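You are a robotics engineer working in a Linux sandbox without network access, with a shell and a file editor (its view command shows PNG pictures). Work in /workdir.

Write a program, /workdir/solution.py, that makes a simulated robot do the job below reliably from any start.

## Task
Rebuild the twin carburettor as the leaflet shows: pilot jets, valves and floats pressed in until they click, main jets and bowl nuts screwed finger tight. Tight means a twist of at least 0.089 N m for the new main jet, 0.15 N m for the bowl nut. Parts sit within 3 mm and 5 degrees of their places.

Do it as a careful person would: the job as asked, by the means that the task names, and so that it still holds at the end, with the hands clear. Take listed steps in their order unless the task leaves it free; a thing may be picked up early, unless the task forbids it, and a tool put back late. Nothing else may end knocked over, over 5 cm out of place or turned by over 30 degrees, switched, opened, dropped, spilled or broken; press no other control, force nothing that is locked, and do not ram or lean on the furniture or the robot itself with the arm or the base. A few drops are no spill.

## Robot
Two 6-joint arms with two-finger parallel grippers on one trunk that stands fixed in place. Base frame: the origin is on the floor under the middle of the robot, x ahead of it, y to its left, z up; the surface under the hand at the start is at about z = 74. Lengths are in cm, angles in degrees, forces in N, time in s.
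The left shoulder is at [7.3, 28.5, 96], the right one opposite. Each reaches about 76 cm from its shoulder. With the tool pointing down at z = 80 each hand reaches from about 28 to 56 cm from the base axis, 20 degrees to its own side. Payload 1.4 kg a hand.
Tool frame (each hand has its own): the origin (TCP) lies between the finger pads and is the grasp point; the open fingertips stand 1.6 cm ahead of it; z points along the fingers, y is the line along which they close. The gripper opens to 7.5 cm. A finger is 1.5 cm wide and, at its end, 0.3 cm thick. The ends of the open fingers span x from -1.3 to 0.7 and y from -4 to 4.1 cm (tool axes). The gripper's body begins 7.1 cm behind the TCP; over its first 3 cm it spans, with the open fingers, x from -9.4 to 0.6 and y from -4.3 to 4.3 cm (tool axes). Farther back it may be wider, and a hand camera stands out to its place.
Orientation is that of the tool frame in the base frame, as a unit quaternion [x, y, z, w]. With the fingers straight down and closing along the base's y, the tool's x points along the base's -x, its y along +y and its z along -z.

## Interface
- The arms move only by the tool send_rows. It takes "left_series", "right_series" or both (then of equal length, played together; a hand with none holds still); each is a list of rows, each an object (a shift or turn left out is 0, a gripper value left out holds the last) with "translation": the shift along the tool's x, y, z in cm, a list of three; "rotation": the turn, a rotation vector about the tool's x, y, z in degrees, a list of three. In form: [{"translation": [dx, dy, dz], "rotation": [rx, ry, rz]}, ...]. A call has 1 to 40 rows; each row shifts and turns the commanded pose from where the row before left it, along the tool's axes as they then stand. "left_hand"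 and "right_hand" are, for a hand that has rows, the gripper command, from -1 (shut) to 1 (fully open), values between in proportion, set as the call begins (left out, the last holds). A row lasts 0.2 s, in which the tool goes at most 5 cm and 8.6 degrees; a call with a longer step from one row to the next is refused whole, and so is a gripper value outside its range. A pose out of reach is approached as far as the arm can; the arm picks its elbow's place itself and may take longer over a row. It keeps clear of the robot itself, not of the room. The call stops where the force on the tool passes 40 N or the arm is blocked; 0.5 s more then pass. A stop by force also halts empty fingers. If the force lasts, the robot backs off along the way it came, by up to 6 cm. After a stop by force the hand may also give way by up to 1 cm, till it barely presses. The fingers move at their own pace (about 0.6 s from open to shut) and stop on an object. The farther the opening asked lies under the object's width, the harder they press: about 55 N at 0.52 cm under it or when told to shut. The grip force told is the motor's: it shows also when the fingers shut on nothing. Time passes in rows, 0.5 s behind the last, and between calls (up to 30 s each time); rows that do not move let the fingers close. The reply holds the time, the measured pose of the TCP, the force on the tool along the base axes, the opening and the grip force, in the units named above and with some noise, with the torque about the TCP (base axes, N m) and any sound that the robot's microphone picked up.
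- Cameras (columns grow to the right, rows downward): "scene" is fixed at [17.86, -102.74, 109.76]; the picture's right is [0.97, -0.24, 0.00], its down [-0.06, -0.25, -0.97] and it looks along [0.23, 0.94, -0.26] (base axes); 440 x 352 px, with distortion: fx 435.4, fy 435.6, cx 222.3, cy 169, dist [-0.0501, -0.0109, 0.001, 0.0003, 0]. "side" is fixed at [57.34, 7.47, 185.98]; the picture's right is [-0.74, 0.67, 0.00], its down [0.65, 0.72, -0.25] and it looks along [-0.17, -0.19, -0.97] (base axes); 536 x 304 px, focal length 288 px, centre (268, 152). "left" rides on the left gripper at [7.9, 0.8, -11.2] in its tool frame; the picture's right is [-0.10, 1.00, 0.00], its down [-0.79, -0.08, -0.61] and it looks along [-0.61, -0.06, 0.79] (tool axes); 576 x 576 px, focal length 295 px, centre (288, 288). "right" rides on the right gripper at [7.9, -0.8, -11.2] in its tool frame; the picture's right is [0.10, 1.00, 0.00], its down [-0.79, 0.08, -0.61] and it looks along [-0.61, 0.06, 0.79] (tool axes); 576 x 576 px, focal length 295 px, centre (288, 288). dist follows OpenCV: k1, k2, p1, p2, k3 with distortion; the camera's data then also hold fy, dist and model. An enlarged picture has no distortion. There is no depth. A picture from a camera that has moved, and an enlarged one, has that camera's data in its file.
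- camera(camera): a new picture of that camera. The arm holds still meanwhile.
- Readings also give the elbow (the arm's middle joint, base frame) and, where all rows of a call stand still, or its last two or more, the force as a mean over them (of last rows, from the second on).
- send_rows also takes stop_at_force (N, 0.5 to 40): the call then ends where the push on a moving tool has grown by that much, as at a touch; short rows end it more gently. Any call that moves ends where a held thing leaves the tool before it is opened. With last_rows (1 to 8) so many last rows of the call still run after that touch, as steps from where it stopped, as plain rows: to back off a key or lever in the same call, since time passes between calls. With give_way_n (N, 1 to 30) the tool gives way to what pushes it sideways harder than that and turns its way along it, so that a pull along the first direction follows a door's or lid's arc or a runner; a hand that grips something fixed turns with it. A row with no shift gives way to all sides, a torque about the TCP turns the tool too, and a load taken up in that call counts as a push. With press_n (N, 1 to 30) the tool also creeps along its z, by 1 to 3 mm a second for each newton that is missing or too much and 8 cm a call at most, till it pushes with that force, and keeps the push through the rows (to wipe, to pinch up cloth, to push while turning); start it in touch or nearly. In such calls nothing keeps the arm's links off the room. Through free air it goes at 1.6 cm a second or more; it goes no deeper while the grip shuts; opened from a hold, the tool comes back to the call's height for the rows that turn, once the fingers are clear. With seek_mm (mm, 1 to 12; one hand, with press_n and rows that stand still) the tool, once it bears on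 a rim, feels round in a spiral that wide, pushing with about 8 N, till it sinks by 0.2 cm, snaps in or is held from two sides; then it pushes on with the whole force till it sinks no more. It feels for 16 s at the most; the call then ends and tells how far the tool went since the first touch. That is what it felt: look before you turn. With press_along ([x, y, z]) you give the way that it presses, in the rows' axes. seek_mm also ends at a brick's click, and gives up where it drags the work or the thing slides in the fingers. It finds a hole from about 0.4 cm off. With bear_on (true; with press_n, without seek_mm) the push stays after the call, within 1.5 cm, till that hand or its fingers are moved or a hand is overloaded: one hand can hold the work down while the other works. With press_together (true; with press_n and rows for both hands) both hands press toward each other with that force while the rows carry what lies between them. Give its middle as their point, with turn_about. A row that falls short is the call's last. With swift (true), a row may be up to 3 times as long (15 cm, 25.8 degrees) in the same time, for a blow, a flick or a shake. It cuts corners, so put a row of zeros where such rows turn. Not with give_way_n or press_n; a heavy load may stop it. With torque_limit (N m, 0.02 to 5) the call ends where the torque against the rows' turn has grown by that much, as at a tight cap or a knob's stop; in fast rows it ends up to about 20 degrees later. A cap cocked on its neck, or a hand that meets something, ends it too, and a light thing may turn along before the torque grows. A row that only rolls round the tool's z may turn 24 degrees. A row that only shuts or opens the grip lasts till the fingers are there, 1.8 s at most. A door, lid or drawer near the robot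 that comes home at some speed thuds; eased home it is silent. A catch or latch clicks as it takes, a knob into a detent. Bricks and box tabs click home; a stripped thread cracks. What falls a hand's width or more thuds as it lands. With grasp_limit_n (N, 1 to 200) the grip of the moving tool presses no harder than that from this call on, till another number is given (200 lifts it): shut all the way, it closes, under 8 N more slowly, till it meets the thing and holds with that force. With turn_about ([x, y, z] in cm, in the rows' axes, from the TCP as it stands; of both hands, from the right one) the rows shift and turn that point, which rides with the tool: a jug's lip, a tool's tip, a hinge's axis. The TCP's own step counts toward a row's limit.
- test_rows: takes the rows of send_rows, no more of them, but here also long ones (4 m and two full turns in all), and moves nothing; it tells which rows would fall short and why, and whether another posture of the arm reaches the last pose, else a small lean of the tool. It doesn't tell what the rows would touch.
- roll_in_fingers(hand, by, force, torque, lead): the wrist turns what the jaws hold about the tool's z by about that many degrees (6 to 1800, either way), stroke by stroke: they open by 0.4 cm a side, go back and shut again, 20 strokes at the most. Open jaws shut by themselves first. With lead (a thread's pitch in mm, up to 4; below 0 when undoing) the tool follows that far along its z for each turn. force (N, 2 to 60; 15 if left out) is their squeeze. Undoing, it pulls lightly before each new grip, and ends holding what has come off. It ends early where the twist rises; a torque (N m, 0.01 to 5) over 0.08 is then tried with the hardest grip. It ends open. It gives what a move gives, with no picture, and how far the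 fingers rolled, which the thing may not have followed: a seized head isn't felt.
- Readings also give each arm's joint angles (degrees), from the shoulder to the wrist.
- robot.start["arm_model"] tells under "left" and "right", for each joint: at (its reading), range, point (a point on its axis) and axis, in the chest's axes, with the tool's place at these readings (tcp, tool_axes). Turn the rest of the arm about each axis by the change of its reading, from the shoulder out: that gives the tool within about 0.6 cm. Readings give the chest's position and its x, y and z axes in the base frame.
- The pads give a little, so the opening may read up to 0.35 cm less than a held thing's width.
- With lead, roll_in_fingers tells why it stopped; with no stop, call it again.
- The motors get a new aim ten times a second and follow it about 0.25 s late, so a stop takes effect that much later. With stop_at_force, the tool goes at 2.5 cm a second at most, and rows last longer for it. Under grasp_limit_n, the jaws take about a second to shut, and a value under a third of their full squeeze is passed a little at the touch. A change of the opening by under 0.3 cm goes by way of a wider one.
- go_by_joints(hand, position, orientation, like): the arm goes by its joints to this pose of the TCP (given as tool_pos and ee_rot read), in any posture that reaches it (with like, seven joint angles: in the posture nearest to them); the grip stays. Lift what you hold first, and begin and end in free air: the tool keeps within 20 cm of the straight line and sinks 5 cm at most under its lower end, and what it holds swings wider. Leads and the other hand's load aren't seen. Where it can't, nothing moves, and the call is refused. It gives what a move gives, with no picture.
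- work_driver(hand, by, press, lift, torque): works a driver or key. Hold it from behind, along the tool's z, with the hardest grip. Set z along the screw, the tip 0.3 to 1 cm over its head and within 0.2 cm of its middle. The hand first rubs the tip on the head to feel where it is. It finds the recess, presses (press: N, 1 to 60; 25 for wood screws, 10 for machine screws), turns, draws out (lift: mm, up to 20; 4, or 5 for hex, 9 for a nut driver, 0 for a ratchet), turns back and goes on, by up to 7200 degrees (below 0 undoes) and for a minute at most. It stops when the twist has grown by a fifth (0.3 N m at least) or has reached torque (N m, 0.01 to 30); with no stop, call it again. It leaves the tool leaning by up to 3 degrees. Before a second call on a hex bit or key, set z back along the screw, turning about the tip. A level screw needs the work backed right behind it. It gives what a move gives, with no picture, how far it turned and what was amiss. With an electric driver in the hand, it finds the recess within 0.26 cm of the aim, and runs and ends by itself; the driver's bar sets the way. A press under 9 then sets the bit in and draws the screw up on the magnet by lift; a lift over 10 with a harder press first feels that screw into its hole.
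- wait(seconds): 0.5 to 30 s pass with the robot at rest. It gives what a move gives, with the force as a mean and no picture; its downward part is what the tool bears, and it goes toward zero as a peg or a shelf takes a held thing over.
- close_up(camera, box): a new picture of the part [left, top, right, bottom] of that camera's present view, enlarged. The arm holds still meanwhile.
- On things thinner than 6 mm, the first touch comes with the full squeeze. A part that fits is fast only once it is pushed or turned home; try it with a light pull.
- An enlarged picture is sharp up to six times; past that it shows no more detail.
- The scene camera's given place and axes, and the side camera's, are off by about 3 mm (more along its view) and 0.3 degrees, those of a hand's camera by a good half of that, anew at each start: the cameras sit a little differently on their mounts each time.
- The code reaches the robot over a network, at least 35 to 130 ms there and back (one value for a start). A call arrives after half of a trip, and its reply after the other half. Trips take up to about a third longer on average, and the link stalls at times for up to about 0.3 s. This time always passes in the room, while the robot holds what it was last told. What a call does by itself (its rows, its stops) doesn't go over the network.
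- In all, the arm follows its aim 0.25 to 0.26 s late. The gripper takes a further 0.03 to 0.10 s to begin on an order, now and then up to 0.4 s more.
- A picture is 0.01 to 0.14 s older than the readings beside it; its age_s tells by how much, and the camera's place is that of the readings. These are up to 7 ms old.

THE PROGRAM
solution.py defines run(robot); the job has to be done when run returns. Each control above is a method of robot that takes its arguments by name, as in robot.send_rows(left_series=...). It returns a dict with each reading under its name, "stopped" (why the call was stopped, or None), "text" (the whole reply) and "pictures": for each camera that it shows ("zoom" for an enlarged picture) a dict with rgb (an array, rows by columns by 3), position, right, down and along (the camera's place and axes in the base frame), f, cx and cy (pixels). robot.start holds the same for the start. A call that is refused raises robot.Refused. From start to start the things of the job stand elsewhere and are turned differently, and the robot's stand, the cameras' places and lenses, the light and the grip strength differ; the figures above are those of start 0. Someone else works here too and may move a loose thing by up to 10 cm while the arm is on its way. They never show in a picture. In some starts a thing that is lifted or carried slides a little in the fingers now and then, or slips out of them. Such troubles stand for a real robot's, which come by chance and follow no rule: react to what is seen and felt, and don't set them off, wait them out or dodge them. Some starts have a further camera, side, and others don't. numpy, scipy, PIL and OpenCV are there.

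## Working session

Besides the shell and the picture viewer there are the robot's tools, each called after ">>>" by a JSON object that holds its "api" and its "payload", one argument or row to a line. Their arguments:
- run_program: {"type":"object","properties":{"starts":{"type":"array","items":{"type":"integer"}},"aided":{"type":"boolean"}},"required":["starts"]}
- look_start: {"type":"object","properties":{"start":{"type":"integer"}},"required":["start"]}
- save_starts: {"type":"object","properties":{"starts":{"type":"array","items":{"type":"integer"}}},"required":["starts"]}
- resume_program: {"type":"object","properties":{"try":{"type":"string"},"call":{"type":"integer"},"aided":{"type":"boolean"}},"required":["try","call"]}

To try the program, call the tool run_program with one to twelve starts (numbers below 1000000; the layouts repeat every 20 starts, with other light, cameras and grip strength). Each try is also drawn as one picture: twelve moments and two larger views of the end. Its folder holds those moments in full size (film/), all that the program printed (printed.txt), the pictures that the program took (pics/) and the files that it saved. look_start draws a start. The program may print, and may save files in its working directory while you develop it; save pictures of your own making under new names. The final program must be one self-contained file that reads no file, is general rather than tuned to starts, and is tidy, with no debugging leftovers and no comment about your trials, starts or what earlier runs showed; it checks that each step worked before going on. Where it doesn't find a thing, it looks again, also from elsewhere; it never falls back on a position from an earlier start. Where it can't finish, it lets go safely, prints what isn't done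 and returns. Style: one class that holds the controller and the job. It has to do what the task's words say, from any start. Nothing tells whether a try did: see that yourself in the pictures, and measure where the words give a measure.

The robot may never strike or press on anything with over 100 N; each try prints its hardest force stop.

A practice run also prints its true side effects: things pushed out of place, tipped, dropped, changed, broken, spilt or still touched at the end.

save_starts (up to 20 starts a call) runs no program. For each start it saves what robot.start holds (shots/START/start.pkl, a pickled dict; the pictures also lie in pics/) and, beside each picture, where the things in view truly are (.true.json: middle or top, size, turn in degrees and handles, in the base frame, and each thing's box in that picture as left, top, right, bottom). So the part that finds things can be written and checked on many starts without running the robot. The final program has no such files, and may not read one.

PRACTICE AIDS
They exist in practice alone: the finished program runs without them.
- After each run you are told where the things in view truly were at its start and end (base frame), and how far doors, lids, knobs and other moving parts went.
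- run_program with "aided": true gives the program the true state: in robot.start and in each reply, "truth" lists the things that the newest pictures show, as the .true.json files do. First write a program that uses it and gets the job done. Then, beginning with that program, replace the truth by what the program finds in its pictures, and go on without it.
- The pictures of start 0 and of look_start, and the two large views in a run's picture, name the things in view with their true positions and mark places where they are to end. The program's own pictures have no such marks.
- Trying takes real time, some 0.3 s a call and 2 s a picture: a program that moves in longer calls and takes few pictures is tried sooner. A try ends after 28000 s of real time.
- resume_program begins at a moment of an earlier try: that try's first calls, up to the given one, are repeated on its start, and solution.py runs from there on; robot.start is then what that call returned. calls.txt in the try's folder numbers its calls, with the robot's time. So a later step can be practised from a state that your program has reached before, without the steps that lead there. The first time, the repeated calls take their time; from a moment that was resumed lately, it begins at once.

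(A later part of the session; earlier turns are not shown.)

```bash
cd /workdir && cat src/f_finding.py src/g_planning.py
```

```text
from e_calibration import *


# ---------------------------------------------------------------- finding things

MAP_CORNER, MAP_SIZE, MAP_CELL = np.array([15.0, -72.0]), (200, 480), 0.3
MAP_GRID = MAP_CORNER + MAP_CELL * np.dstack(np.meshgrid(*map(range, MAP_SIZE)))
WITHIN_REACH = np.minimum(*(length(MAP_GRID - base[:2]) for base in ARM_BASE.values())) < 65


def middle_of(thing):
    return apply(thing.pose, thing.kind.middle)


def surroundings(things, point, radius):
    """The solids and surface points of the things within radius of the point, as one shape in the base frame."""
    planes = np.concatenate([thing.kind.shape.planes @ inverse(thing.pose) for thing in things])
    middles = np.concatenate([apply(thing.pose, thing.kind.shape.middles) for thing in things])
    radii = np.concatenate([thing.kind.shape.radii for thing in things])
    cloud = np.concatenate([apply(thing.pose, thing.kind.cloud) for thing in things])
    near = length(middles - point) < radius + radii
    return Record(planes=planes[near].astype(np.float32), middles=middles[near], radii=radii[near],
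                  cloud=cloud[length(cloud - point) < radius])


def screens_near(things, point):
    return [(surroundings(things, point, 14), np.eye(4), -0.03)]


def prepare(view):
    """Adds a view's layers: the pixels still open to explain, the map cells in range and where fine detail is thick."""
    view.open = np.pad(np.uint8(~covered(view, *view.screens[0][:2], 0.25))[4:-4, 4:-4], 4)
    rays = np.dstack([MAP_GRID, np.full(MAP_SIZE[::-1], BENCH + 5)]) - view.pose[:3, 3]
    view.near = np.uint8((rays @ view.pose[:3, 2] > 5) & (length(rays) < 58))
    fine = length(smoothed(view, 0) - cv2.GaussianBlur(smoothed(view, 0), (0, 0), 2)) ** 3
    view.detail, view.coarse = np.uint8(255 * fine / (fine + 0.05 ** 3)), smoothed(view, 1)
    view.cache.clear()


def explain(views, thing):
    """Takes a thing that has been found out of the views' open pixels; of a board, only its edges."""
    for view in views:
        if thing.kind is not TRAY:
            view.open[covered(view, thing.kind.shape, thing.pose, 0.1)] = 0
        seen = outline(thing.kind.shape, thing.pose, view, most=2000)
        for pixel, along in zip(seen.pixels, seen.normals[:, ::-1] * [3, -3]):
            cv2.line(view.open, np.int32(pixel - along + 0.5), np.int32(pixel + along + 0.5), 0, 7)


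def on_map(view, image, height):
    scale = len(image) / len(view.rgb)
    lens = Record(pose=view.pose, f=view.f * scale, centre=view.centre * scale)
    return from_above(lens, image, BENCH + height, MAP_CORNER, MAP_SIZE, MAP_CELL)


def mean_map(views, height, maps):
    """The mean of the views' maps, each counted where its pixels are open."""
    total, count = 0, 0.5
    for view, one in zip(views, maps):
        seen = np.float32(on_map(view, view.open, height) * view.near)
        total, count = total + seen * one, count + seen
    return total / count


def peaks(scores, apart, count):
    """Rows and columns of a map's highest peaks that lie at least apart (cm) from a higher one."""
    side = 2 * round(apart / MAP_CELL) + 1
    cells = np.argwhere((scores >= cv2.dilate(scores, np.ones((side, side)))) & (scores > 0))
    return [tuple(cell) for cell in cells[np.argsort(-scores[tuple(cells.T)])[:count]]]


def level_search(kind, views, floors, area, count):
    """The poses, standing on one of the floors, at which the thing's level edges best suit the views."""
    shape = kind.shape
    level = shape.sharp & (abs(shape.tangents[:, 2]) < 0.05) & (shape.faces[..., 2].max(1) > 0.4)
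    level &= (shape.points[:, 2] < 13) & ~hidden(shape, np.eye(4), 200 * UP, shape.points)
    points, tangents, heights = shape.points[level], shape.tangents[level], np.round(shape.points[level, 2] / 0.4)
    common = [height for height in np.unique(heights) if np.mean(heights == height) > 0.1]
    yaws = np.arange(0, kind.period, math.degrees(1.5 * MAP_CELL / length(points[:, :2]).max()))
    best, poses = np.zeros(MAP_SIZE[::-1], np.float32), np.zeros((*MAP_SIZE[::-1], 2))
    for floor in floors:
        spectra = [fft2(mean_map(views, z, (edge_directions(on_map(view, view.coarse, z)) for view in views)))
                   for z in (floor + points[heights == height, 2].mean() for height in common)]
        for yaw in yaws:
            columns, rows = np.round(apply(turn("z", yaw), points)[:, :2] / MAP_CELL).astype(int).T
            wanted, product = -(apply(turn("z", yaw), tangents)[:, :2] @ [1, 1j]) ** 2, 0
            for height, spectrum in zip(common, spectra):
                pattern, own = np.zeros_like(spectrum), heights == height
                pattern[rows[own], columns[own]] = wanted[own]
                product += spectrum * fft2(pattern).conj()
            scores = ifft2(product).real
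            poses[scores > best] = floor, yaw
            best = np.maximum(best, scores)
    return [shift(*MAP_GRID[cell], BENCH + poses[cell][0]) @ turn("z", poses[cell][1])
            for cell in peaks(best * area, 1.2, count)]


def cut_out(view, point, radius):
    reach = 1.3 * radius * view.f / max(5.0, apply(inverse(view.pose), point)[2])
    left, top = np.clip(project(view, point) - reach, 0, len(view.rgb) - 32).astype(int)
    right, bottom = np.maximum(project(view, point) + reach, 32).astype(int)
    return Record(**{**vars(view), "rgb": view.rgb[top:bottom, left:right], "centre": view.centre - [left, top],
                     "cache": {}})


def views_of(views, kind, pose, screens, count):
    """Cut-outs of the views that show most of the thing's outline from near by."""
    def worth(view):
        return outline(kind.shape, pose, view, [*screens, *view.screens], 60).length / length((view.pose - pose)[:3, 3])

    worths = np.array([worth(view) for view in views])
    return [cut_out(views[i], apply(pose, kind.middle), kind.size / 2 + 2.5)
            for i in np.argsort(-worths)[:count] if worths[i] > 0.25 * worths.max()]


def sighting(kind, pose, views, screens, lean, reach):
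    """The thing, fitted to the views from this pose; its proof is the share on edges, less where little shows."""
    found = fit(looks(kind, pose), pose, views, [0.6, 0.6, 0.3, lean, lean, 6 if kind.period else 0],
                np.geomspace(reach, 0.08, 5), screens, slack=0.06)
    enough = 0.01 if kind.seat is None else kind.size * (2.5 if lies(kind, pose) else 4)
    return Record(kind=kind, pose=squared(kind, found.pose), chamber=None,
                  proof=found.share * len(views) / (len(views) + 0.3) * min(1.0, found.length / enough))


def find_large(kind, views, things):
    """Sightings of a thing that has long level edges."""
    loose, found = kind.seat is not None, []
    area = MAP_GRID[..., 0] > max(thing.pose[0, 3] for thing in things) if kind is LEAFLET else WITHIN_REACH
    for pose in level_search(kind, views, (0, 0.8, 1.8) if loose else (0,), area, 6 if loose else 3):
        screens = screens_near(things, pose[:3, 3])
        shown = views_of(views, kind, pose, screens, 5)
        found += [sighting(kind, pose @ turn("z", yaw), shown, screens, 8 if loose else 0.3, reach)
                  for yaw in range(0, kind.period, 180) for reach in (0.4, 0.9)]
    return found


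def small_spots(views, count):
    """Points where all views show sharp detail that nothing found accounts for, with how far they stand out."""
    heights = (0.6, 1.4, 2.2, 3.0, 3.9)
    details = [np.log1p(cv2.GaussianBlur(cv2.pyrDown(np.float32(view.detail * view.open)), (0, 0), 3) / 5)
               for view in views]
    maps = np.array([mean_map(views, z, (on_map(view, detail, z) for view, detail in zip(views, details)))
                     for z in heights])
    scores = (maps.max(0) - 0.5 * cv2.GaussianBlur(maps.mean(0), (0, 0), 2 / MAP_CELL)) * WITHIN_REACH
    return [(np.r_[MAP_GRID[cell], BENCH + heights[maps[:, cell[0], cell[1]].argmax()]], scores[cell])
            for cell in peaks(scores, 0.9, count)]


def floor_at(things, point):
    """The height of the bench, or of a board or its rack, under the point."""
    boards = [thing for thing in things if thing.kind is TRAY]
    return BENCH + max([0.0] + [height for board in boards for height in (0.8, 1.8, RACK)
                                if clearance(TRAY.shape, board.pose, [[*point[:2], BENCH + height - 0.4]]) < 0])


def resting_poses(kind, spot, things, standing):
    """The ways in which a small part may stand at the spot, or else lie or stand on its head there."""
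    facets = [turn("z", yaw) for yaw in range(0, kind.period or 1, 20)]
    floors = {floor_at(things, point) for point in spot + circle(0.7, 0, 4)}
    if not standing:
        facets = [shift(0, 0, kind.height) @ turn("y", 180) @ facet for facet in facets]
        facets += [turn("z", yaw) @ on_its_side(kind) @ turn("z", 30) for yaw in range(0, 360, 10)]
    elif any(thing.kind is TRAY and length(apply(thing.pose, kind.hole)[:2] - spot[:2]) < 1 for thing in things if kind.hole):
        floors = {BENCH + RACK - kind.entry}
    poses = [shift(*spot[:2], floor) @ facet for floor in floors for facet in facets]
    return [pose for pose in poses if -1.1 < spot[2] - apply(pose, kind.middle)[2] < 0.9 + abs(pose[2, 2]) * kind.middle[2]]


def vote(kind, pose, views, screens):
    """The pose, moved on the level to where it suits all the views best, after its score."""
    moves = np.mgrid[-1.3:1.35:0.07, -1.3:1.35:0.07, :1].reshape(3, -1).T
    middle, total = apply(pose, kind.middle), np.zeros(len(moves))
    for view in views:
        if seen := agreement(looks(kind, pose), pose, view, 1.9, 0.08, screens):
            steps = (project(view, middle + moves) - project(view, middle)) / seen.scale + seen.steps
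            total += cv2.remap(seen.scores.copy(), steps[None].astype(np.float32), None, cv2.INTER_LINEAR)[0]
    return total.max() / len(views), shift(*moves[total.argmax()]) @ pose


def find_small(spot, views, things, standing):
    """Sightings at the spot of the small parts that are still missing."""
    screens, found = screens_near(things, spot), []
    shown = views_of(views, VALVE, shift(*spot - VALVE.middle), screens, 4)
    for kind in (kind for kind in missing(things) if kind.lying and shown):
        votes = [vote(kind, pose, shown, screens) for pose in resting_poses(kind, spot, things, standing)]
        found += [sighting(kind, pose, shown, screens, 10 if lies(kind, pose) else 0.5, 0.25)
                  for score, pose in sorted(votes, key=lambda item: -item[0])[:1 if standing else 4] if score > 0.15]
    return found


def find_again(part, view, radius, screens):
    """The fit of a resting part to an enlarged view, within radius of where it is thought to be."""
    kind, middle = part.kind, shift(*middle_of(part))
    if lies(kind, part.pose):
        flat = middle @ turn("z", heading(part.pose[:3, 2])) @ turn("y", kind.lying[1]) @ shift(*-kind.middle)
        poses = [spun(pose, middle, yaw) for pose in (flat, part.pose) for yaw in (0, -4, 4, -8, 8)]
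        spread = [0.08, 0.3, 0.3, 3, 2, 15]
    else:
        lean = 0.5 if kind.lying and abs(part.pose[2, 2]) > 0.995 else 5
        poses, spread = [aimed(part.pose, UP * part.pose[2, 2]) if lean < 1 else part.pose], [0.3, 0.3, 0.15, lean, lean, 6]
    poses = [pose @ turn("z", yaw) for pose in poses for yaw in ((0, -15, 15, 30) if kind.period == 60 else (0,))]
    return match(looks(kind, part.pose), poses, view, radius, spread[:5] + [spread[5] if kind.period else 0], screens)


def shows_ring(view, pose):
    """Whether the black sealing ring of a valve with this pose is to be seen."""
    def brightness(radius, z):
        points = apply(pose, circle(radius, z))
        pixels = project(view, points[np.argsort(length(points - view.pose[:3, 3]))[:11]])
        return cv2.remap(view.rgb, pixels[None].astype(np.float32), None, cv2.INTER_LINEAR)[0].mean(1)

    ring = min((brightness(0.415, z) for z in (0.38, 0.46, 0.54)), key=np.sum)
    return np.mean(ring < 0.65 * np.minimum(brightness(0.4, 0.2), brightness(0.5, 1.2))) > 0.6


def find_closely(spot, views, things):
    """Sightings at the spot in enlarged views; each view gives its own proof, as their aims differ a little."""
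    found = [one for standing in (True, False) for one in find_small(spot, views, things, standing)]
    found = [one for one in sorted(found, key=lambda one: -one.proof)[:4] if one.proof > 0.3]
    for one in found:
        fits = [find_again(one, view, 0.3, screens_near(things, spot)) for view in views]
        one.proof = (one.proof + 2 * np.average([f.share for f in fits], weights=[f.length + 0.01 for f in fits])) / 3
        if one.kind is VALVE:
            one.proof += 0.1 if any(shows_ring(view, f.pose) for view, f in zip(views, fits)) else -0.06
    return found


def missing(things):
    counts = [(CARB, 1), (TRAY, 2), (LEAFLET, 1), *((kind, 2) for kind in reversed(LEAFLET_ORDER))]
    return [kind for kind, count in counts if sum(thing.kind is kind for thing in things) < count]


def vacant(things, point, margin):
    return clearance(surroundings(things, point, 1), np.eye(4), [point]) > margin


def admit(sightings, views, things, least):
    """Adds to the things the best of the sightings that are proved, still missing and not inside something else."""
    for new in sorted(sightings, key=lambda thing: -thing.proof):
        kind = new.kind
        double = any(thing.kind is kind and length(middle_of(thing) - middle_of(new)) < kind.size / 4
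                     for thing in things)
        inside = kind.lying and not vacant(things, apply(new.pose, kind.holds[0][0]), 0.1)
        if new.proof > least and not double and not inside and any(one is kind for one in missing(things)):
            things.append(new)
            explain(views, new)


def find_things(views, things):
    """Adds what the views show to the things; gives the spots that deserve a closer look, the likeliest first."""
    for thing in things:
        explain(views, thing)
    for kind in missing(things):
        if not kind.lying:
            admit(find_large(kind, views, things), views, things, 0.55 if kind is GASKET else 0.42)
    spots, doubts = small_spots(views, 60), []
    admit([found for spot, _ in spots for found in find_small(spot, views, things, True)], views, things, 0.5)
    for spot, score in spots:
        if vacant(things, spot, 0.3):
            found = find_small(spot, views, things, True) + find_small(spot, views, things, False)
            doubts += [(score + 2.5 * max(thing.proof for thing in found), spot)] if found else []
    return [spot for _, spot in sorted(doubts, key=lambda item: -item[0])]
from f_finding import *


# ---------------------------------------------------------------- planning

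PAD = np.array([0.2, 0.0, 1.28])
TIP = np.array([[-0.38, 0.0, 1.6], [0.63, 0.0, 1.6]])
EYE = np.array([7.9, 0.0, -11.2])


def room(scene, tool, opening):
    """The least distance between the hand and the scene, bench included."""
    hand = hand_shape(round(opening, 1))
    points = apply(tool, hand.cloud)
    lowest = points[:, 2].min()
    return min(lowest - BENCH, clearance(scene, np.eye(4), points),
               clearance(hand, tool, scene.cloud[scene.cloud[:, 2] > lowest - 1.5], 1.5))


def within_reach(hand, tool):
    """The joint angles for this pose, held a little inside their ranges."""
    return np.clip(backward(hand, tool), JOINT_RANGE[:, 0] + 0.1, JOINT_RANGE[:, 1] - 0.1)


def strain(arm, tool, lift):
    """How awkward it is for the arm to stand at this pose and lift (cm) over it; infinite out of reach."""
    if length(tool[:3, 3] - ARM_BASE[arm.hand]) > 72:
        return math.inf
    margin = math.inf
    for pose in (raised(tool, lift), tool):
        joints = read_joints(arm.hand, arm.trim, pose)
        margin = min(margin, joint_margin(joints), (math.degrees(joints[2]) + 72) / 2.5)
        if margin < 2:
            return math.inf
    return 8 / min(margin, 16) + 2 * max(0.0, abs(joints[4]) - 0.7)


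def hold_pose(hold, yaw, pitch):
    """The tool in the part's axes."""
    return turn("z", yaw) @ shift(*hold[0]) @ pointing(hold[1], pitch) @ shift(*-PAD)


@functools.lru_cache(maxsize=None)
def grips_for(name):
    """The ways in which the fingers can hold a part without touching the rest of it."""
    kind = next(kind for kind in LEAFLET_ORDER if kind.name == name)
    holds = [(hold, 0) for hold in kind.holds] + [(((0, 0, z), 0, width), 2.5) for z, width in kind.makeshifts]
    grips = [Record(tool=hold_pose(hold, 0, pitch), width=hold[2], cost=cost) for hold, cost in holds
             for pitch in range(-180, 180, 5) if pitch % 10 == 0 or 30 < abs(pitch) < 150 or kind is VALVE]
    return [grip for grip in grips if clearance(hand_shape(round(grip.width + 0.1, 1)), grip.tool, kind.shape.points) > 0]


def make_station(arms, things, kind, pose, grips, **traits):
    """A place where a part is taken or left, with the ways in which each hand may reach it with each grip.

    traits: how high the hand comes and leaves over it (lift), how much wider than the part the fingers are there
    (spare), the least room that they may have, and the cost of not seeing the place from over it (blind).
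    """
    ways, yaws = {}, range(0, 360, 180 if lies(kind, pose) else kind.period or (5 if len(grips) == 1 else 10))
    floor = apply(pose, kind.shape.corners)[:, 2].min() if lies(kind, pose) else 0
    for (number, grip), yaw in itertools.product(enumerate(grips), yaws):
        tool = pose @ turn("z", yaw) @ grip.tool
        lean = math.degrees(math.atan2(-tool[2, 0], -tool[2, 2]))
        for arm in arms if -58 < lean < 73 else ():
            tool = raised(tool, max(0.0, floor + 0.12 - apply(tool, TIP)[:, 2].min()))
            ways.setdefault((arm.hand, number), []).append(
                Record(arm=arm, tool=tool, width=grip.width, cost=grip.cost + ((lean - 8) / 22) ** 2, strain=None, room=None))
    return Record(kind=kind, pose=pose, ways=ways, scene=surroundings(things, pose[:3, 3], 22), **traits)


def present_grip(held):
    return held and [Record(tool=inverse(held.grip), width=held.width, cost=0)]


def rest_station(arms, things, kind, pose, held=None):
    return make_station(arms, things, kind, pose, present_grip(held) or grips_for(kind.name),
                        lift=2.5 if kind.lying else 3.2, spare=0.3 if kind.lying else 0.6, least=-0.15, blind=30)


def seat_station(arms, things, kind, pose, held=None):
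    grips = present_grip(held) or [grip for grip in grips_for(kind.name) if grip.cost == 0]
    return make_station(arms, things, kind, pose, grips, spare=0.2, least=-kind.graze * (3 if held else 1), blind=1.5,
                        lift=max(kind.entry + 1.2, (3 if kind.lying else 4.1) - kind.seat[2, 3]))


def best_way(station, key):
    """The cheapest of a station's ways for one hand and grip; strain and room are counted in as they are needed."""
    while True:
        way = min(station.ways.get(key, ()), key=lambda way: way.cost, default=Record(cost=math.inf))
        if way.cost == math.inf or way.room is not None:
            return way
        if way.strain is None:
            plumb = abs(way.tool[:2, 2] @ unit(way.tool[:2, 3] - ARM_BASE[key[0]][:2])) < 0.1
            way.strain = strain(way.arm, way.tool, station.lift) + 0.6 * plumb
            way.cost += way.strain
            continue
        above = raised(way.tool, station.lift)
        way.room = room(station.scene, way.tool, way.width + station.spare)
        if way.room > station.least:
            way.room = min(way.room, room(station.scene, above, way.width + station.spare))
        blind = hidden(station.scene, np.eye(4), apply(above, EYE), apply(way.tool, [PAD]))[0]
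        way.cost += 0.8 / (way.room - station.least + 0.05) + station.blind * blind if way.room > station.least else math.inf


def free_opening(station, way):
    """The widest opening at which the fingers keep about as clear of other things as of the part."""
    least = min(0.0, way.room) - 0.02
    spares = (spare for spare in (1.4, 1.1, 0.8, 0.55) if room(station.scene, way.tool, way.width + 1.6 * spare) > least)
    return min(7.5, way.width + next(spares, station.spare))


def best_carry(start, end, limit):
    """The cheapest grip, if under the limit, with which one hand takes a part at one station to the other."""
    def bound(key):
        return sum(min(way.cost for way in station.ways[key]) for station in (start, end))

    best = None
    for key in sorted(sorted(start.ways.keys() & end.ways.keys()), key=bound):
        if bound(key) < limit:
            take = best_way(start, key)
            if take.cost < limit and take.cost + (leave := best_way(end, key)).cost < limit:
                limit = take.cost + leave.cost
                best = Record(cost=limit, hand=key[0], start=start, end=end, take=take, leave=leave)
    return best


def free_poses(kind, things, lying):
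    """Poses on, beside or between the boards in which the part can be set down clear of all else."""
    boards = [thing.pose for thing in things if thing.kind is TRAY]
    spots = [apply(board, (side * x, y, 0)) for board in boards for side in SIDES
             for x, y in ((4.4, -9.6), (13.5, -9), (13.5, -2), (2, -4.5), (5, -0.5), (5, 6))]
    spots += [share * apply(boards[0], (0, y, 0)) + (1 - share) * apply(boards[-1], (0, y, 0))
              for share in (0.4, 0.5, 0.6) for y in (-9, -3) if len(boards) > 1]
    turns = [turn("z", yaw) for yaw in range(0, kind.period or 1, 30 if kind.period < 360 else 45)]
    turns += [turn("z", yaw) @ on_its_side(kind) for yaw in range(0, 360, 45) if lying and kind.lying]
    poses = []
    for spot in spots:
        floor, scene = floor_at(things, spot), surroundings(things, spot, 12)
        for pose in (shift(*spot[:2], floor) @ one for one in turns):
            cloud = apply(pose, kind.cloud)
            cloud[:, 2] = np.maximum(cloud[:, 2], floor + 0.7)
            if clearance(scene, np.eye(4), cloud) > 0.6 and (floor < BENCH + 1 or kind.lying and not lies(kind, pose)):
                poses.append(pose)
    return poses


def best_chain(arms, things, part, seat, relays):
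    """The cheapest carries that bring a part to its seat; at a relay between two it is set down and taken anew."""
    kind, toll = part.kind, 12
    start, end = rest_station(arms, things, kind, part.pose), seat_station(arms, things, kind, seat)
    best, chains, stops = Record(cost=150, carries=[]), [Record(cost=0, carries=[], end=start)], None
    for done in range(relays + 1):
        for chain in chains:
            if carry := best_carry(chain.end, end, best.cost - chain.cost):
                best = Record(cost=chain.cost + carry.cost, carries=chain.carries + [carry])
        if best.cost < (done + 2) * toll or done == relays:
            break
        stops = stops or [rest_station(arms, things, kind, pose) for pose in free_poses(kind, things, part.pose[2, 2] < 0.7)]
        starts, chains = sorted(chains, key=lambda chain: chain.cost)[:40], []
        for stop in stops:
            limit, cheapest = best.cost - 3, []
            for chain in starts:
                if carry := best_carry(chain.end, stop, limit - chain.cost - toll):
                    limit = chain.cost + toll + carry.cost
                    cheapest = [Record(cost=limit, carries=chain.carries + [carry], end=stop)]
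            chains += cheapest
    return best


def best_refuge(arm, things):
    """The station and the way by which a hand most easily gets rid of what it holds."""
    part, options = arm.held, []
    for pose in free_poses(part.kind, things, True):
        station = rest_station([arm], things, part.kind, pose, part)
        options.append((station, best_way(station, (arm.hand, 0))))
    if all(way.cost == math.inf for _, way in options):
        raise RuntimeError(f"there is no place for the {part.kind.name}")
    return min(options, key=lambda option: option[1].cost)


def best_vantage(arms, things, point, turned):
    """A hand and a pose from which its camera sees the point from near by, turned about that much to one side."""
    scene, options = surroundings(things, point, 30), []
    for arm, yaw, pitch, back in itertools.product(arms, range(-75, 76, 15), (0, 15, 30, 45), (5, 9, 14)):
        tool = shift(*point) @ pointing(heading(point - ARM_BASE[arm.hand]) + yaw, pitch) @ shift(-2, 0, -back)
        options.append((strain(arm, tool, 0) + abs(yaw - turned) / 20 + abs(pitch - 15) / 15 + back / 4, arm.hand, tool))
    for cost, hand, tool in sorted(options, key=lambda option: option[0]):
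        if cost < math.inf and room(scene, tool, 3) > 1.4 and not hidden(scene, np.eye(4), apply(tool, EYE), [point])[0]:
            return Record(hand=hand, tool=tool)
    return None


def route(arm, goal, things, opening):
    """Tool poses that lead to the goal, as low as the things on the way allow."""
    start = arm.tool
    scene = surroundings(things, (start[:3, 3] + goal[:3, 3]) / 2, length(start[:3, 3] - goal[:3, 3]) / 2 + 25)
    best = -math.inf, None
    for height in (0, 84, 89, 93, 97, 101, 105):
        knots = [within_reach(arm.hand, raised(end, height - end[2, 3])) for end in (start, goal) if end[2, 3] < height]
        knots = [backward(arm.hand, start), *knots, backward(arm.hand, goal)]
        poses = [forward(arm.hand, joints) for a, b in zip(knots, knots[1:])
                 for joints in np.linspace(a, b, 2 + int(np.max(np.degrees(abs(b - a)) / [4, 5, 5, 7, 7, 8])))[1:]]
        worst = 0.0
        for pose in poses[:-1]:
            gap = room(scene, pose, opening)
            if arm.held:
                load = apply(pose @ arm.held.grip, arm.held.kind.cloud[::3])
                gap = min(gap, clearance(scene, np.eye(4), load), load[:, 2].min() - BENCH)
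            worst = min(worst, gap - min(1.4, *(0.3 * length(pose[:3, 3] - end[:3, 3]) for end in (start, goal))))
            if worst <= best[0]:
                break
        else:
            best = worst, poses
        if worst == 0:
            break
    return best[1]


def spin_range(arm, tool, about, way, scene, opening):
    """How far (degrees) the tool can be spun that way round."""
    least = min(0.0, room(scene, tool, opening) - 0.1)
    for degrees in range(5, 200, 5):
        pose = spun(tool, about, way * degrees)
        if strain(arm, pose, 0.5) > 2.2 or degrees % 15 == 0 and room(scene, pose, opening) < least:
            return degrees - 5
    return degrees


def best_strokes(arms, things, kind, pose):
    """The hand and the pose from which it can give a screwed part its longest strokes."""
    scene, best = surroundings(things, pose[:3, 3], 25), Record(worth=-math.inf, hand=None)
    for arm, pitch in itertools.product(arms, range(0, 55, 5)):
        outward = heading(pose[:3, 3] - ARM_BASE[arm.hand]) - heading(pose[:3, 0])
        tool = pose @ hold_pose(kind.holds[0], outward, pitch)
        if strain(arm, tool, 2) < 2.2 and room(scene, tool, kind.holds[0][2] + 1.4) > -0.05:
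            back, forth = (spin_range(arm, tool, pose, way, scene, kind.holds[0][2] + 1.4) for way in (1, -1))
            worth = min(back + forth, (back + forth) // 60 * 60 + 15, 195) - 1.5 * pitch
            if back + forth >= 60 and worth > best.worth:
                best = Record(worth=worth, hand=arm.hand, tool=spun(tool, pose, back - (back + outward) % 60),
                              span=back + forth, pitch=pitch)
    return best
```

```bash
cd /workdir && cat src/h_control.py src/i_handling.py
```

```text
from g_planning import *


# ---------------------------------------------------------------- the robot and the job

# Poses of the left tool as x, y, z, yaw and pitch; the right one mirrors them.
PARKED = (22, 45, 100, 43, 5)
OUTLOOKS = ((26, 42, 100, 0, 0), (38, 44, 103, 10, 22), (41, 38, 100, -75, 20), (40, 26, 101, 75, 25),
            (40, 17, 104, -10, 27), (42, 5, 102, -75, 25), (27, 12, 100, 0, 0), (33, 14, 97, -110, 0))


class Rebuilder:
    """Drives the two arms and does the job. A step that does not work out raises RuntimeError."""

    def __init__(self, robot):
        self.robot, self.reading = robot, robot.start
        self.arms = {hand: Record(hand=hand, trim=np.zeros(len(TRIM_SPREAD)), swing=0.0, joints=None, command=None,
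                                  lag=np.zeros(6), held=None) for hand in HANDS}
        self.things, self.carb, self.clicked = [Record(kind=STAND, pose=np.eye(4), chamber=None)], None, False
        self.chance, self.inspected = np.random.default_rng(0), []
        self.note(robot.start)
        for arm in self.arms.values():
            arm.mount = arm.given_mount = inverse(arm.read) @ camera_pose(robot.start["pictures"][arm.hand])

    # ------------------------------------------------------------ moving

    def note(self, reading):
        self.reading = reading
        self.clicked |= any(line.startswith("heard") and ("snap" in line or "click" in line)
                            for line in reading.get("text", "").splitlines())
        for hand, arm in self.arms.items():
            arm.read = shift(*reading[hand + "_tool_pos"])
            arm.read[:3, :3] = Rotation.from_quat(reading[hand + "_ee_rot"]).as_matrix()
            joints = backward(hand, arm.read)
            if arm.joints is not None:
                arm.swing = float(np.clip(arm.swing + math.degrees(joints[0] - arm.joints[0]) / 0.105, -1, 1))
            arm.joints, arm.opening = joints, reading[hand + "_opening"]
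            arm.tool = true_tool(hand, arm.trim, joints, arm.swing)

    def send(self, arm, poses, opening=None, pace=4.0, rest=0, load=0, **options):
        """Leads the tool through these true poses, by at most pace (cm) a row, and then rests for some rows.

        load: the push (N) with which the pads are to bear down there; the soft joints are wound up by that much.
        Tells whether it got through; any stop but that by a torque limit is a failure.
        """
        steps, command = [], arm.joints if arm.command is None else arm.command
        last = forward(arm.hand, command + arm.lag)
        for pose in poses:
            before, command = command, read_joints(arm.hand, arm.trim, pose, arm.swing)
            if load:
                command += load_torques(arm.hand, backward(arm.hand, pose), apply(pose, PAD), -load * UP) / JOINT_STIFFNESS
            arm.lag = dragged(arm.lag, command, 3 * (command - before))
            aim = forward(arm.hand, command + arm.lag)
            whole = offset(last, aim)
            for between in blend(last, aim, max(1, math.ceil(max(length(whole[:3]) / pace, length(whole[3:]) / 8.4)))):
                steps.append(offset(last, between))
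                last = between
        if poses:
            arm.command = command if load else None
        rows = [{"translation": step[:3].tolist(), "rotation": step[3:].tolist()}
                for step in steps + [np.zeros(6)] * rest]
        if opening is not None:
            options[arm.hand + "_hand"] = min(1.0, opening / 3.75 - 1)
        for first in range(0, len(rows), 40):
            self.note(self.robot.send_rows(**{arm.hand + "_series": rows[first:first + 40]}, **options))
            if why := self.reading["stopped"]:
                arm.command, arm.lag = None, np.zeros(6)
                if "torque grew" in why:
                    return False
                raise RuntimeError(why)
        arm.lag = dragged(arm.lag, command, 0.4 * (command - arm.joints))
        return True

    def swing_to(self, arm, pose, **options):
        start, end = backward(arm.hand, arm.tool), backward(arm.hand, pose)
        count = 1 + int(np.degrees(abs(end - start).max()) / 5)
        return self.send(arm, [forward(arm.hand, joints) for joints in np.linspace(start, end, count + 1)[1:]], **options)

    # ------------------------------------------------------------ seeing

    def picture(self, arm, box):
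        taken = self.robot.close_up(camera=arm.hand, box=box)["pictures"]["zoom"]
        view = Record(hand=arm.hand, rgb=np.asarray(taken["rgb"], np.uint8), f=taken["f"], cache={}, swing=arm.swing,
                      centre=np.array([taken["cx"], taken["cy"]]) - 0.5, opening=arm.opening,
                      joints=backward(arm.hand, camera_pose(taken) @ inverse(arm.given_mount)))
        return self.placed(view)

    def placed(self, view):
        """Gives the view the camera's true pose, as far as it is known, and the hand as a screen before it."""
        arm = self.arms[view.hand]
        view.tool = true_tool(arm.hand, arm.trim, view.joints, view.swing)
        view.pose = true_camera(view, arm.trim, arm.mount)
        view.screens = [(hand_shape(round(view.opening, 1)), view.tool, 0.05)]
        return view

    def look(self, arm, point, width):
        """An enlarged picture about width (cm) across around the point, or None where that is out of sight."""
        lens = self.robot.start["pictures"][arm.hand]
        local, size = apply(inverse(arm.tool @ arm.mount), point), len(lens["rgb"])
        middle = size / 2 + lens["f"] * local[:2] / max(local[2], 1.0)
        if middle.min() < 0 or middle.max() > size:
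            return None
        side = int(np.clip(width * lens["f"] * length(local) / local[2] ** 2, size / 6, size))
        left, top = (int(value) for value in np.clip(middle - side / 2, 0, size - side))
        return self.picture(arm, [left, top, left + side, top + side])

    def find_mounts(self, views):
        """Shifts each camera on its hand until the open fingertips are seen where they are."""
        for arm in self.arms.values():
            shifts, tips = [], fingertips(arm.opening)
            own = [self.placed(view) for view in views if view.hand == arm.hand]
            for pair in zip(own[0:10:2], own[1:10:2]):
                pair = [Record(**{**vars(view), "pose": inverse(view.tool) @ view.pose, "screens": [], "cache": {}})
                        for view in pair]
                shifts.append(fit(tips, np.eye(4), pair, [0.2] * 3 + [0] * 3, (0.5, 0.4, 0.3, 0.2, 0.1, 0.05)).pose[:3, 3])
            arm.mount = shift(*-np.median(shifts, axis=0)) @ arm.mount

    def survey(self, scatter):
        """Pictures of the whole bench from both hands, taken from poses that stray by scatter (0 to 1)."""
        views = []
        for arm in self.arms.values():
            self.swing_to(arm, self.outlook(arm, *PARKED), opening=7.5)
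        for arm in self.arms.values():
            for outlook in OUTLOOKS:
                pose = self.outlook(arm, *outlook + scatter * self.chance.uniform(-1, 1, 5) * [0, 4, 0, 15, 0])
                self.swing_to(arm, forward(arm.hand, within_reach(arm.hand, pose)) if scatter else pose, rest=3)
                views += [self.picture(arm, [left, 0, left + 300, 300]) for left in (0, 276)]
            self.swing_to(arm, self.outlook(arm, *PARKED))
        return views

    def calibrate(self, views):
        """Finds the joints' offsets and the cameras' true places, and corrects the views by them."""
        self.find_mounts(views)
        matches = bench_matches(views)
        if len(matches) < 60:
            raise RuntimeError("the bench shows too little pattern to calibrate the arms")
        trims = solve_trims(views, matches, {hand: arm.mount for hand, arm in self.arms.items()})
        for hand, arm in self.arms.items():
            arm.trim = trims[hand]
        self.find_mounts(views)
        self.note(self.reading)
        for view in views:
            self.placed(view)

    @staticmethod
    def outlook(arm, x, y, z, yaw, pitch):
        side = 1 if arm.hand == "left" else -1
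        return shift(x, side * y, z) @ pointing(side * yaw, pitch)
    # ------------------------------------------------------------ keeping track of things

    def others(self, *apart):
        return [thing for thing in self.things if not any(thing is one for one in apart)]

    def loose(self, kind):
        return [thing for thing in self.things if thing.kind is kind and thing.chamber is None]

    def seat_of(self, kind, chamber):
        return self.carb.pose @ CHAMBERS[chamber] @ kind.seat

    def own_seat(self, part):
        """The seat of a part that is in its chamber, turned about its axis as the part is."""
        return twisted_like(part.kind, self.seat_of(part.kind, part.chamber), part.pose)

    def large_seated(self, *apart):
        """The large parts on the carburettor, and the shape of its chambers with them."""
        large = [thing for thing in self.others(*apart) if thing.chamber is not None and not thing.kind.lying]
        return large, assembly(tuple((thing.kind.name, thing.chamber) for thing in large))

    def move_carb(self, pose):
        change = pose @ inverse(self.carb.pose)
        self.carb.pose = pose
        for thing in self.things:
            if thing.chamber is not None:
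                thing.pose = change @ thing.pose

    def search(self, wanted, attempt):
        """Looks over the bench for the things of the job, and then closely at doubtful spots for those still missing."""
        self.use(None)
        views = self.survey(min(attempt, 1))
        if self.carb is None:
            self.calibrate(views)
        for view in views:
            prepare(view)
        self.things = [thing for thing in self.things
                       if thing.kind.seat is None and thing.kind is not TRAY or thing.pose[2, 3] > BENCH + RIM - 2]
        if self.carb:
            found = [one for one in find_large(Record(**{**vars(CARB), "shape": self.large_seated()[1]}), views, self.things[:1])
                     if one.proof > 0.42 and one.pose[:3, 0] @ self.carb.pose[:3, 0] > 0]
            self.move_carb(max(found, key=lambda one: one.proof, default=self.carb).pose)
        spots = find_things(views, self.things)
        del views
        self.trace("FOUND", [kind.name for kind in missing(self.things)], np.round(spots[:8], 1).tolist())
        self.carb = next((thing for thing in self.things if thing.kind is CARB), None)
        if self.carb is None:
            raise RuntimeError("the carburettor is not to be seen")
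        ranks = [rank + 5 * sum(length(spot - old) < 1.5 for old in self.inspected) for rank, spot in enumerate(spots)]
        for count, spot in enumerate(spots[i] for i in np.argsort(ranks)):
            lacking = any(kind.lying for kind in missing(self.things))
            if lacking and count < (8 if self.loose(wanted) else 8 + 4 * attempt) and vacant(self.things, spot, 0.5):
                self.inspect(spot)
        self.save("search")
        if not self.loose(wanted) and any(kind is wanted for kind in missing(self.things)):
            raise RuntimeError(f"no {wanted.name} is to be seen")

    def go_and_see(self, point, turned):
        """Brings a hand's camera near the point; gives that arm, or None where there is no such place."""
        vantage = best_vantage(self.arms.values(), self.things, point, turned)
        if vantage:
            self.travel(self.use(vantage.hand), vantage.tool, 7.5)
        return vantage and self.arms[vantage.hand]

    def inspect(self, spot):
        """Looks at the spot from two sides, and takes note of a small part that stands or lies there."""
        views = [self.look(arm, spot, 9) for turned in (-45, 45) if (arm := self.go_and_see(spot, turned))]
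        found = find_closely(spot, views, self.things) if views else []
        self.show("inspect", views, spot, found)
        admit(found, [], self.things, 0.46)
        self.inspected += [spot] if vacant(self.things, spot, 0.5) else []

    def locate(self, arm, part, radius):
        """Looks for a resting part within radius of where it is thought to be; tells whether it is there."""
        kind, middle = part.kind, middle_of(part)
        view = self.look(arm, middle, kind.size + 2 * radius)
        found = find_again(part, view, radius, screens_near(self.others(part), middle))
        self.show("locate", view, looks(kind, part.pose), part.pose, found)
        if found.share > 0.4:
            part.pose = squared(kind, found.pose)
        return found.share > 0.4

    def locate_carb(self, arm, chamber, width, *unproved):
        """Measures the carburettor's pose from the edges of its chambers and of the large parts on them."""
        middle, (large, shape) = (self.carb.pose @ CHAMBERS[chamber])[:3, 3], self.large_seated(*unproved)
        screens = screens_near(self.others(self.carb, arm.held, *large), middle)
        if arm.held:
            screens.append((arm.held.kind.shape, arm.tool @ arm.held.grip, 0.05))
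        level = shift(*middle[:2], BENCH + RIM) @ turn("z", heading(self.carb.pose[:3, 0]))
        for reach, yaws, size in ((0.8, (0,), width), (3, range(-6, 7, 2), max(width, 24))):
            view = self.look(arm, middle, size)
            found = match(shape, [level @ turn("z", yaw) @ inverse(CHAMBERS[chamber]) for yaw in yaws], view, reach,
                          [0.3, 0.3, 0.2, 0.4, 0.4, 1], screens)
            self.show("carb", view, shape, self.carb.pose, found)
            if found.share > 0.4:
                self.move_carb(found.pose)
                return
        raise RuntimeError("the carburettor is not where it was")

    def locate_held(self, arm):
        """Measures how the part lies in the fingers."""
        part, kind = arm.held, arm.held.kind
        middle = apply(arm.tool @ part.grip, kind.middle)
        for margin, most in ((0.8, 24), (2.0, 60)):
            view = self.look(arm, middle, kind.size + 2 * margin)
            poses = [view.tool @ shift(*PAD) @ turn("y", swung) @ shift(*-PAD) @ part.grip
                     for swung in sorted(range(-most, most + 1, 6), key=abs)]
            found = match(kind.shape, poses, view, margin, [0.2, 0.2, 0.2, 1.5, 1.5, 3 if kind.period else 0],
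                          screens_near(self.others(part), middle), 1.25)
            self.show("held", view, kind.shape, view.tool @ part.grip, found)
            if found.share > 0.4:
                part.grip = inverse(view.tool) @ found.pose
                return
        raise RuntimeError(f"the {kind.name} is not seen in the hand")

    # ------------------------------------------------------------ handling

    def travel(self, arm, goal, opening=None):
        self.send(arm, route(arm, goal, self.others(arm.held), max(arm.opening, opening or 0)), opening, rest=2)

    def use(self, hand):
        """Parks the other arm and gives this one."""
        for arm in self.arms.values():
            parked = self.outlook(arm, *PARKED)
            if arm.hand != hand and length(arm.tool[:3, 3] - parked[:3, 3]) > 6:
                self.travel(arm, parked)
        return self.arms.get(hand)

    def settle(self, arm, goal, tolerance, depth=0.2):
        """Small moves until the pads or the held part's pins are within tolerance (cm) sideways and depth in height.

        Each move lands a little at random, so the demand is eased from one to the next.
        """
        marks, wound = apply(arm.held.grip, arm.held.kind.pins) if arm.held else PAD[None], np.zeros(6)
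        for attempt in itertools.count():
            errors, ease = apply(goal, marks) - apply(arm.tool, marks), 0.015 * max(0, attempt - 1)
            if length(errors[:, :2]).max() < tolerance + ease and abs(errors[:, 2]).max() < depth + ease:
                self.trace("settled", attempt, errors[0])
                return
            if attempt > 12 or length((forward(arm.hand, arm.joints + wound) - arm.read)[:3, 3]) > 2:
                arm.command = arm.joints + wound
                raise RuntimeError("something holds the hand up")
            aim = nudged(arm.tool, offset(arm.tool, goal) * (0.85 if attempt else 1))
            self.send(arm, [aim], pace=0.6)
            wound += read_joints(arm.hand, arm.trim, aim, arm.swing) - arm.joints

    def pick(self, arm, part, carry):
        """Takes the part up as planned; tells False where it has to be planned anew."""
        take, station, planned = carry.take, carry.start, part.pose
        hold = inverse(planned) @ take.tool
        clear = apply(planned, part.kind.shape.corners)[:, 2].max() - apply(take.tool, TIP)[:, 2].min() + 0.4
        self.travel(arm, raised(take.tool, station.lift), free_opening(station, take))
        for radius, heights in ((1.5, (clear, 0.25)), (0.6, (0,))):
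            if not self.locate(arm, part, radius):
                self.things = self.others(part)
                raise RuntimeError(f"the {part.kind.name} is not where it was")
            if radius > 1 and not alike(planned, part.pose, 0.7, 10):
                return False
            for height in heights:
                self.settle(arm, raised(part.pose @ hold, height), *((0.1, 0.25) if height else (0.06, 0.08)))
        self.grasp(arm, part, take.width, part.kind.squeeze)
        self.send(arm, [raised(arm.tool, station.lift)], pace=0.8)
        return True

    def grasp(self, arm, part, width, force):
        """Shuts the fingers, which centre the part and turn a hexagon's flats to themselves."""
        grip = inverse(arm.tool) @ part.pose
        grip[1, 3] -= apply(grip, part.kind.middle)[1]
        part.grip, part.width = grip @ turn("z", heading(grip[1]) - 90 if part.kind.lying else 0), width
        self.send(arm, [], 0, rest=1, grasp_limit_n=force)
        self.trace("shut", arm.opening, self.reading[arm.hand + "_gripper_force"], apply(inverse(part.grip), PAD))
        if not 0.8 * width - 0.1 < arm.opening < min(1.2 * width, width + 0.4):
            self.send(arm, [], max(width, arm.opening) + 0.5, rest=1)
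            raise RuntimeError(f"the fingers missed the {part.kind.name}")
        arm.held = part

    def let_go(self, arm, spare, lift):
        """Opens the fingers and draws them up; where they jam, it tries other openings and rocks them a little."""
        part, tool = arm.held, arm.tool
        part.pose = squared(part.kind, tool @ part.grip)
        for attempt, less in enumerate((0, -0.05, 0.05, -0.12, 0.09, 0.14, -0.2, 0.07)):
            self.send(arm, [], part.width + spare - less, rest=1, grasp_limit_n=30)
            sways = circle(0.6, 0, 4)[[0, 2, 1, 3] if attempt else []]
            self.send(arm, [shift(*sway + lift * UP) @ tool for sway in (*sways, 0)], pace=0.6, rest=1, load=-0.5 * (1 + attempt))
            self.trace("rose", arm.tool[:3, 3] - tool[:3, 3], arm.opening)
            if arm.tool[2, 3] > tool[2, 3] + 0.6 * lift:
                arm.held = None
                return
        self.send(arm, [tool], pace=0.6)
        raise RuntimeError(f"the fingers jam beside the {part.kind.name}")

    def bring(self, arm, station_at, pose):
        """Carries the held part until it hangs over the pose, however it lies or slides in the fingers."""
        part = arm.held
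        for _ in range(4):
            station, planned = station_at([arm], self.others(part), part.kind, pose, part), part.grip
            way = best_way(station, (arm.hand, 0))
            if way.cost == math.inf:
                raise RuntimeError(f"the {part.kind.name} lies awkwardly in the fingers")
            self.trace("bring", way.cost, way.room, np.degrees(backward(arm.hand, way.tool)).round())
            self.travel(arm, raised(way.tool, station.lift))
            self.locate_held(arm)
            if alike(planned, part.grip, 0.3, 5):
                return
        raise RuntimeError(f"the {part.kind.name} keeps sliding in the fingers")

    def over(self, arm, pose, height):
        """The tool pose that holds the part that high over the pose, or over the nearest one that looks the same."""
        grip = arm.held.grip
        return raised(twisted_like(arm.held.kind, pose, arm.tool @ grip) @ inverse(grip), height)

    def height_over(self, arm, pose):
        pins = arm.held.kind.pins
        return float((apply(arm.tool @ arm.held.grip, pins) - apply(pose, pins))[:, 2].mean())

    def lower(self, arm, pose, height, most):
        """Lowers the held part step by step, bearing down with at most that many N; tells whether it got that low."""
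        force = 0
        while (left := self.height_over(arm, pose)) > height and force <= most and not self.clicked:
            self.send(arm, [self.over(arm, pose, max(left - 0.45, height - 0.2))], pace=0.2, rest=1, load=force)
            self.trace("lower", force, self.rel(arm, pose))
            if self.height_over(arm, pose) > left - 0.15:
                force += 1.7
        return left <= height or self.clicked

    def put_down(self, arm, pose):
        part, self.clicked = arm.held, False
        self.settle(arm, self.over(arm, pose, 0.6), 0.15)
        self.lower(arm, pose, -1.2, 2)
        self.send(arm, [arm.tool], pace=0.6)
        self.let_go(arm, 0.8, 3)
        if not self.locate(arm, part, 1.0):
            self.things = self.others(part)
            raise RuntimeError(f"the {part.kind.name} did not stay where it was put")

    # ------------------------------------------------------------ fitting

    def insert(self, arm, chamber):
        """Sets the held part into its seat or onto its thread, trying a little aside where it stands on a rim."""
        kind, self.clicked = arm.held.kind, False
        self.locate_carb(arm, chamber, kind.outlook + 3)
        seat = self.seat_of(kind, chamber)
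        self.settle(arm, self.over(arm, seat, self.height_over(arm, seat) - 0.3), 0.15, 0.5)
        asides = np.vstack([circle(0, 0, 2), circle(0.12, 0, 4)[[2, 0, 1, 3]], circle(0.22, 0, 6)])
        for aside in apply(turn("z", heading(arm.tool[:3, 1]) - 90), asides):
            self.settle(arm, self.over(arm, shift(*aside) @ self.seat_of(kind, chamber), kind.entry + 0.5), 0.12)
            self.locate_carb(arm, chamber, kind.outlook)
            seat = shift(*aside) @ self.seat_of(kind, chamber)
            self.settle(arm, self.over(arm, seat, kind.entry + 0.25), 0.05)
            self.trace("hover", self.rel(arm, seat))
            if self.lower(arm, seat, kind.entry - kind.sink, 3.5) and self.push_home(arm, seat):
                return
            self.send(arm, [raised(arm.tool, kind.entry + 0.9 - self.height_over(arm, seat))], pace=0.5, rest=1)
            self.locate_held(arm)
        raise RuntimeError(f"the {kind.name} does not go in")

    def push_home(self, arm, seat):
        """Takes a part that has entered down to its stop; one that has to click is pushed harder until it does."""
        kind = arm.held.kind
        for force in range(4, kind.push + 1, 3) if kind.push else () if kind is GASKET else (0, 3):
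            self.send(arm, [self.over(arm, seat, kind.thread)], pace=0.3, rest=3, load=force)
            self.trace("press", force, self.rel(arm, seat))
            if self.clicked:
                break
        self.send(arm, [arm.tool], pace=0.6)
        return self.clicked or not kind.push

    def check_seated(self, arm, part):
        """Sees that the part sits in its place, looking from elsewhere too before it concludes that it doesn't.

        One that merely stands too high stays assigned to its chamber; one that is farther off counts as loose again.
        """
        kind, chamber, error = part.kind, part.chamber, np.zeros(6)
        for turned in (None, -45, 45):
            arm = arm if turned is None else self.go_and_see(apply(part.pose, (0, 0, kind.height + 0.3)), turned)
            if arm:
                self.locate_carb(arm, chamber, kind.outlook + 3, part)
                part.pose = seat = self.own_seat(part)
                if self.locate(arm, part, 0.8):
                    error = offset(seat @ shift(*kind.middle), part.pose @ shift(*kind.middle))
                    self.trace("SEATED?", error)
                    if length(error[:3]) < 0.3 and length(error[3:5]) < 5 and not (kind.push and error[2] > 0.15):
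                        part.pose = seat
                        return
        part.pose = nudged(self.own_seat(part) @ shift(*kind.middle), error) @ shift(*-kind.middle)
        part.chamber = chamber if length(error[:2]) < 0.3 and length(error[3:5]) < 8 else None
        raise RuntimeError(f"the {kind.name} does not sit in its place")

    def press_again(self, part):
        """Grips a part that stands too high in its seat and pushes it home once more; gives the arm that holds it."""
        kind, self.clicked = part.kind, False
        station = seat_station(self.arms.values(), self.others(part), kind, self.own_seat(part))
        way = min((best_way(station, key) for key in station.ways), key=lambda way: way.cost)
        if way.cost == math.inf:
            raise RuntimeError(f"no hand has room to press the {kind.name}")
        arm, hold, proud = self.use(way.arm.hand), inverse(station.pose) @ way.tool, (part.pose - station.pose)[2, 3]
        self.travel(arm, raised(way.tool, station.lift), way.width + max(0.35, kind.release))
        for height, tolerance in ((0.9, 0.12), (0, 0.07)):
            self.locate_carb(arm, part.chamber, kind.outlook + 3, part)
            self.settle(arm, raised(self.own_seat(part) @ hold, proud + height), tolerance, tolerance + 0.03)
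        self.grasp(arm, part, way.width, kind.squeeze)
        self.push_home(arm, self.own_seat(part))
        return arm

    def take_head(self, part):
        """Grips a part that stands on its thread, where the hand has the longest stroke before it."""
        kind, seat = part.kind, self.own_seat(part)
        part.pose = raised(seat, np.clip(part.pose[2, 3] - seat[2, 3], 0, kind.thread))
        plan = best_strokes(self.arms.values(), self.others(part), kind, part.pose)
        if plan.hand is None:
            raise RuntimeError(f"no hand has room to turn the {kind.name}")
        arm = self.use(plan.hand)
        self.travel(arm, raised(plan.tool, 1.6), kind.holds[0][2] + 1.2)
        for height, tolerance in ((0.3, 0.15), (0, 0.07)):
            if not self.locate(arm, part, 0.6):
                raise RuntimeError(f"the {kind.name} is not seen on its thread")
            yaw = heading(arm.tool[:3, 1]) - 90 - heading(part.pose[:3, 0])
            hold = hold_pose(kind.holds[0], yaw - wrap(yaw, 60), plan.pitch)
            self.settle(arm, raised(part.pose @ hold, height), tolerance, tolerance + 0.03)
        self.grasp(arm, part, kind.holds[0][2], 50)
        return arm

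    def stroke(self, arm):
        """Turns the held part clockwise as far as the arm can; tells whether it has borne its full twist.

        The joints' friction sets the stop by torque off early, so the last degrees are made in steps, each read at rest.
        """
        twist, axis = arm.held.kind.twist, aimed(arm.tool @ arm.held.grip, UP)
        start, firm = self.over(arm, axis, 0), 0
        span = spin_range(arm, start, axis, -1, surroundings(self.others(arm.held), axis[:3, 3], 25), arm.opening)
        self.send(arm, [start], load=2)
        if not self.send(arm, [spun(start, axis, -degrees) for degrees in range(5, span + 1, 5)], load=2, torque_limit=twist):
            turned = wrap(heading(start[:3, 1]) - heading(arm.tool[:3, 1]) - 90) + 90
            while turned < span and firm < 2:
                turned += 3
                self.send(arm, [spun(start, axis, -turned)], rest=2, load=2)
                firm = firm + 1 if self.reading[arm.hand + "_ft_torque"][2] > twist else 0
                self.trace("tighten", turned, self.reading[arm.hand + "_ft_torque"][2], arm.opening)
        self.trace("stroke", span, wrap(heading(start[:3, 1]) - heading(arm.tool[:3, 1]) - 90) + 90, self.rel(arm, self.seat_of(arm.held.kind, arm.held.chamber)))
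        self.send(arm, [arm.tool])
        return firm == 2

    def screw(self, arm):
        """Screws the held part, which stands on its thread, tight; gives the arm that made the last stroke."""
        part = arm.held
        for _ in range(30):
            tight = self.stroke(arm)
            self.let_go(arm, 1.2, 1.6)
            if tight:
                return arm
            arm = self.take_head(part)
        raise RuntimeError(f"the {part.kind.name} does not get tight")
```

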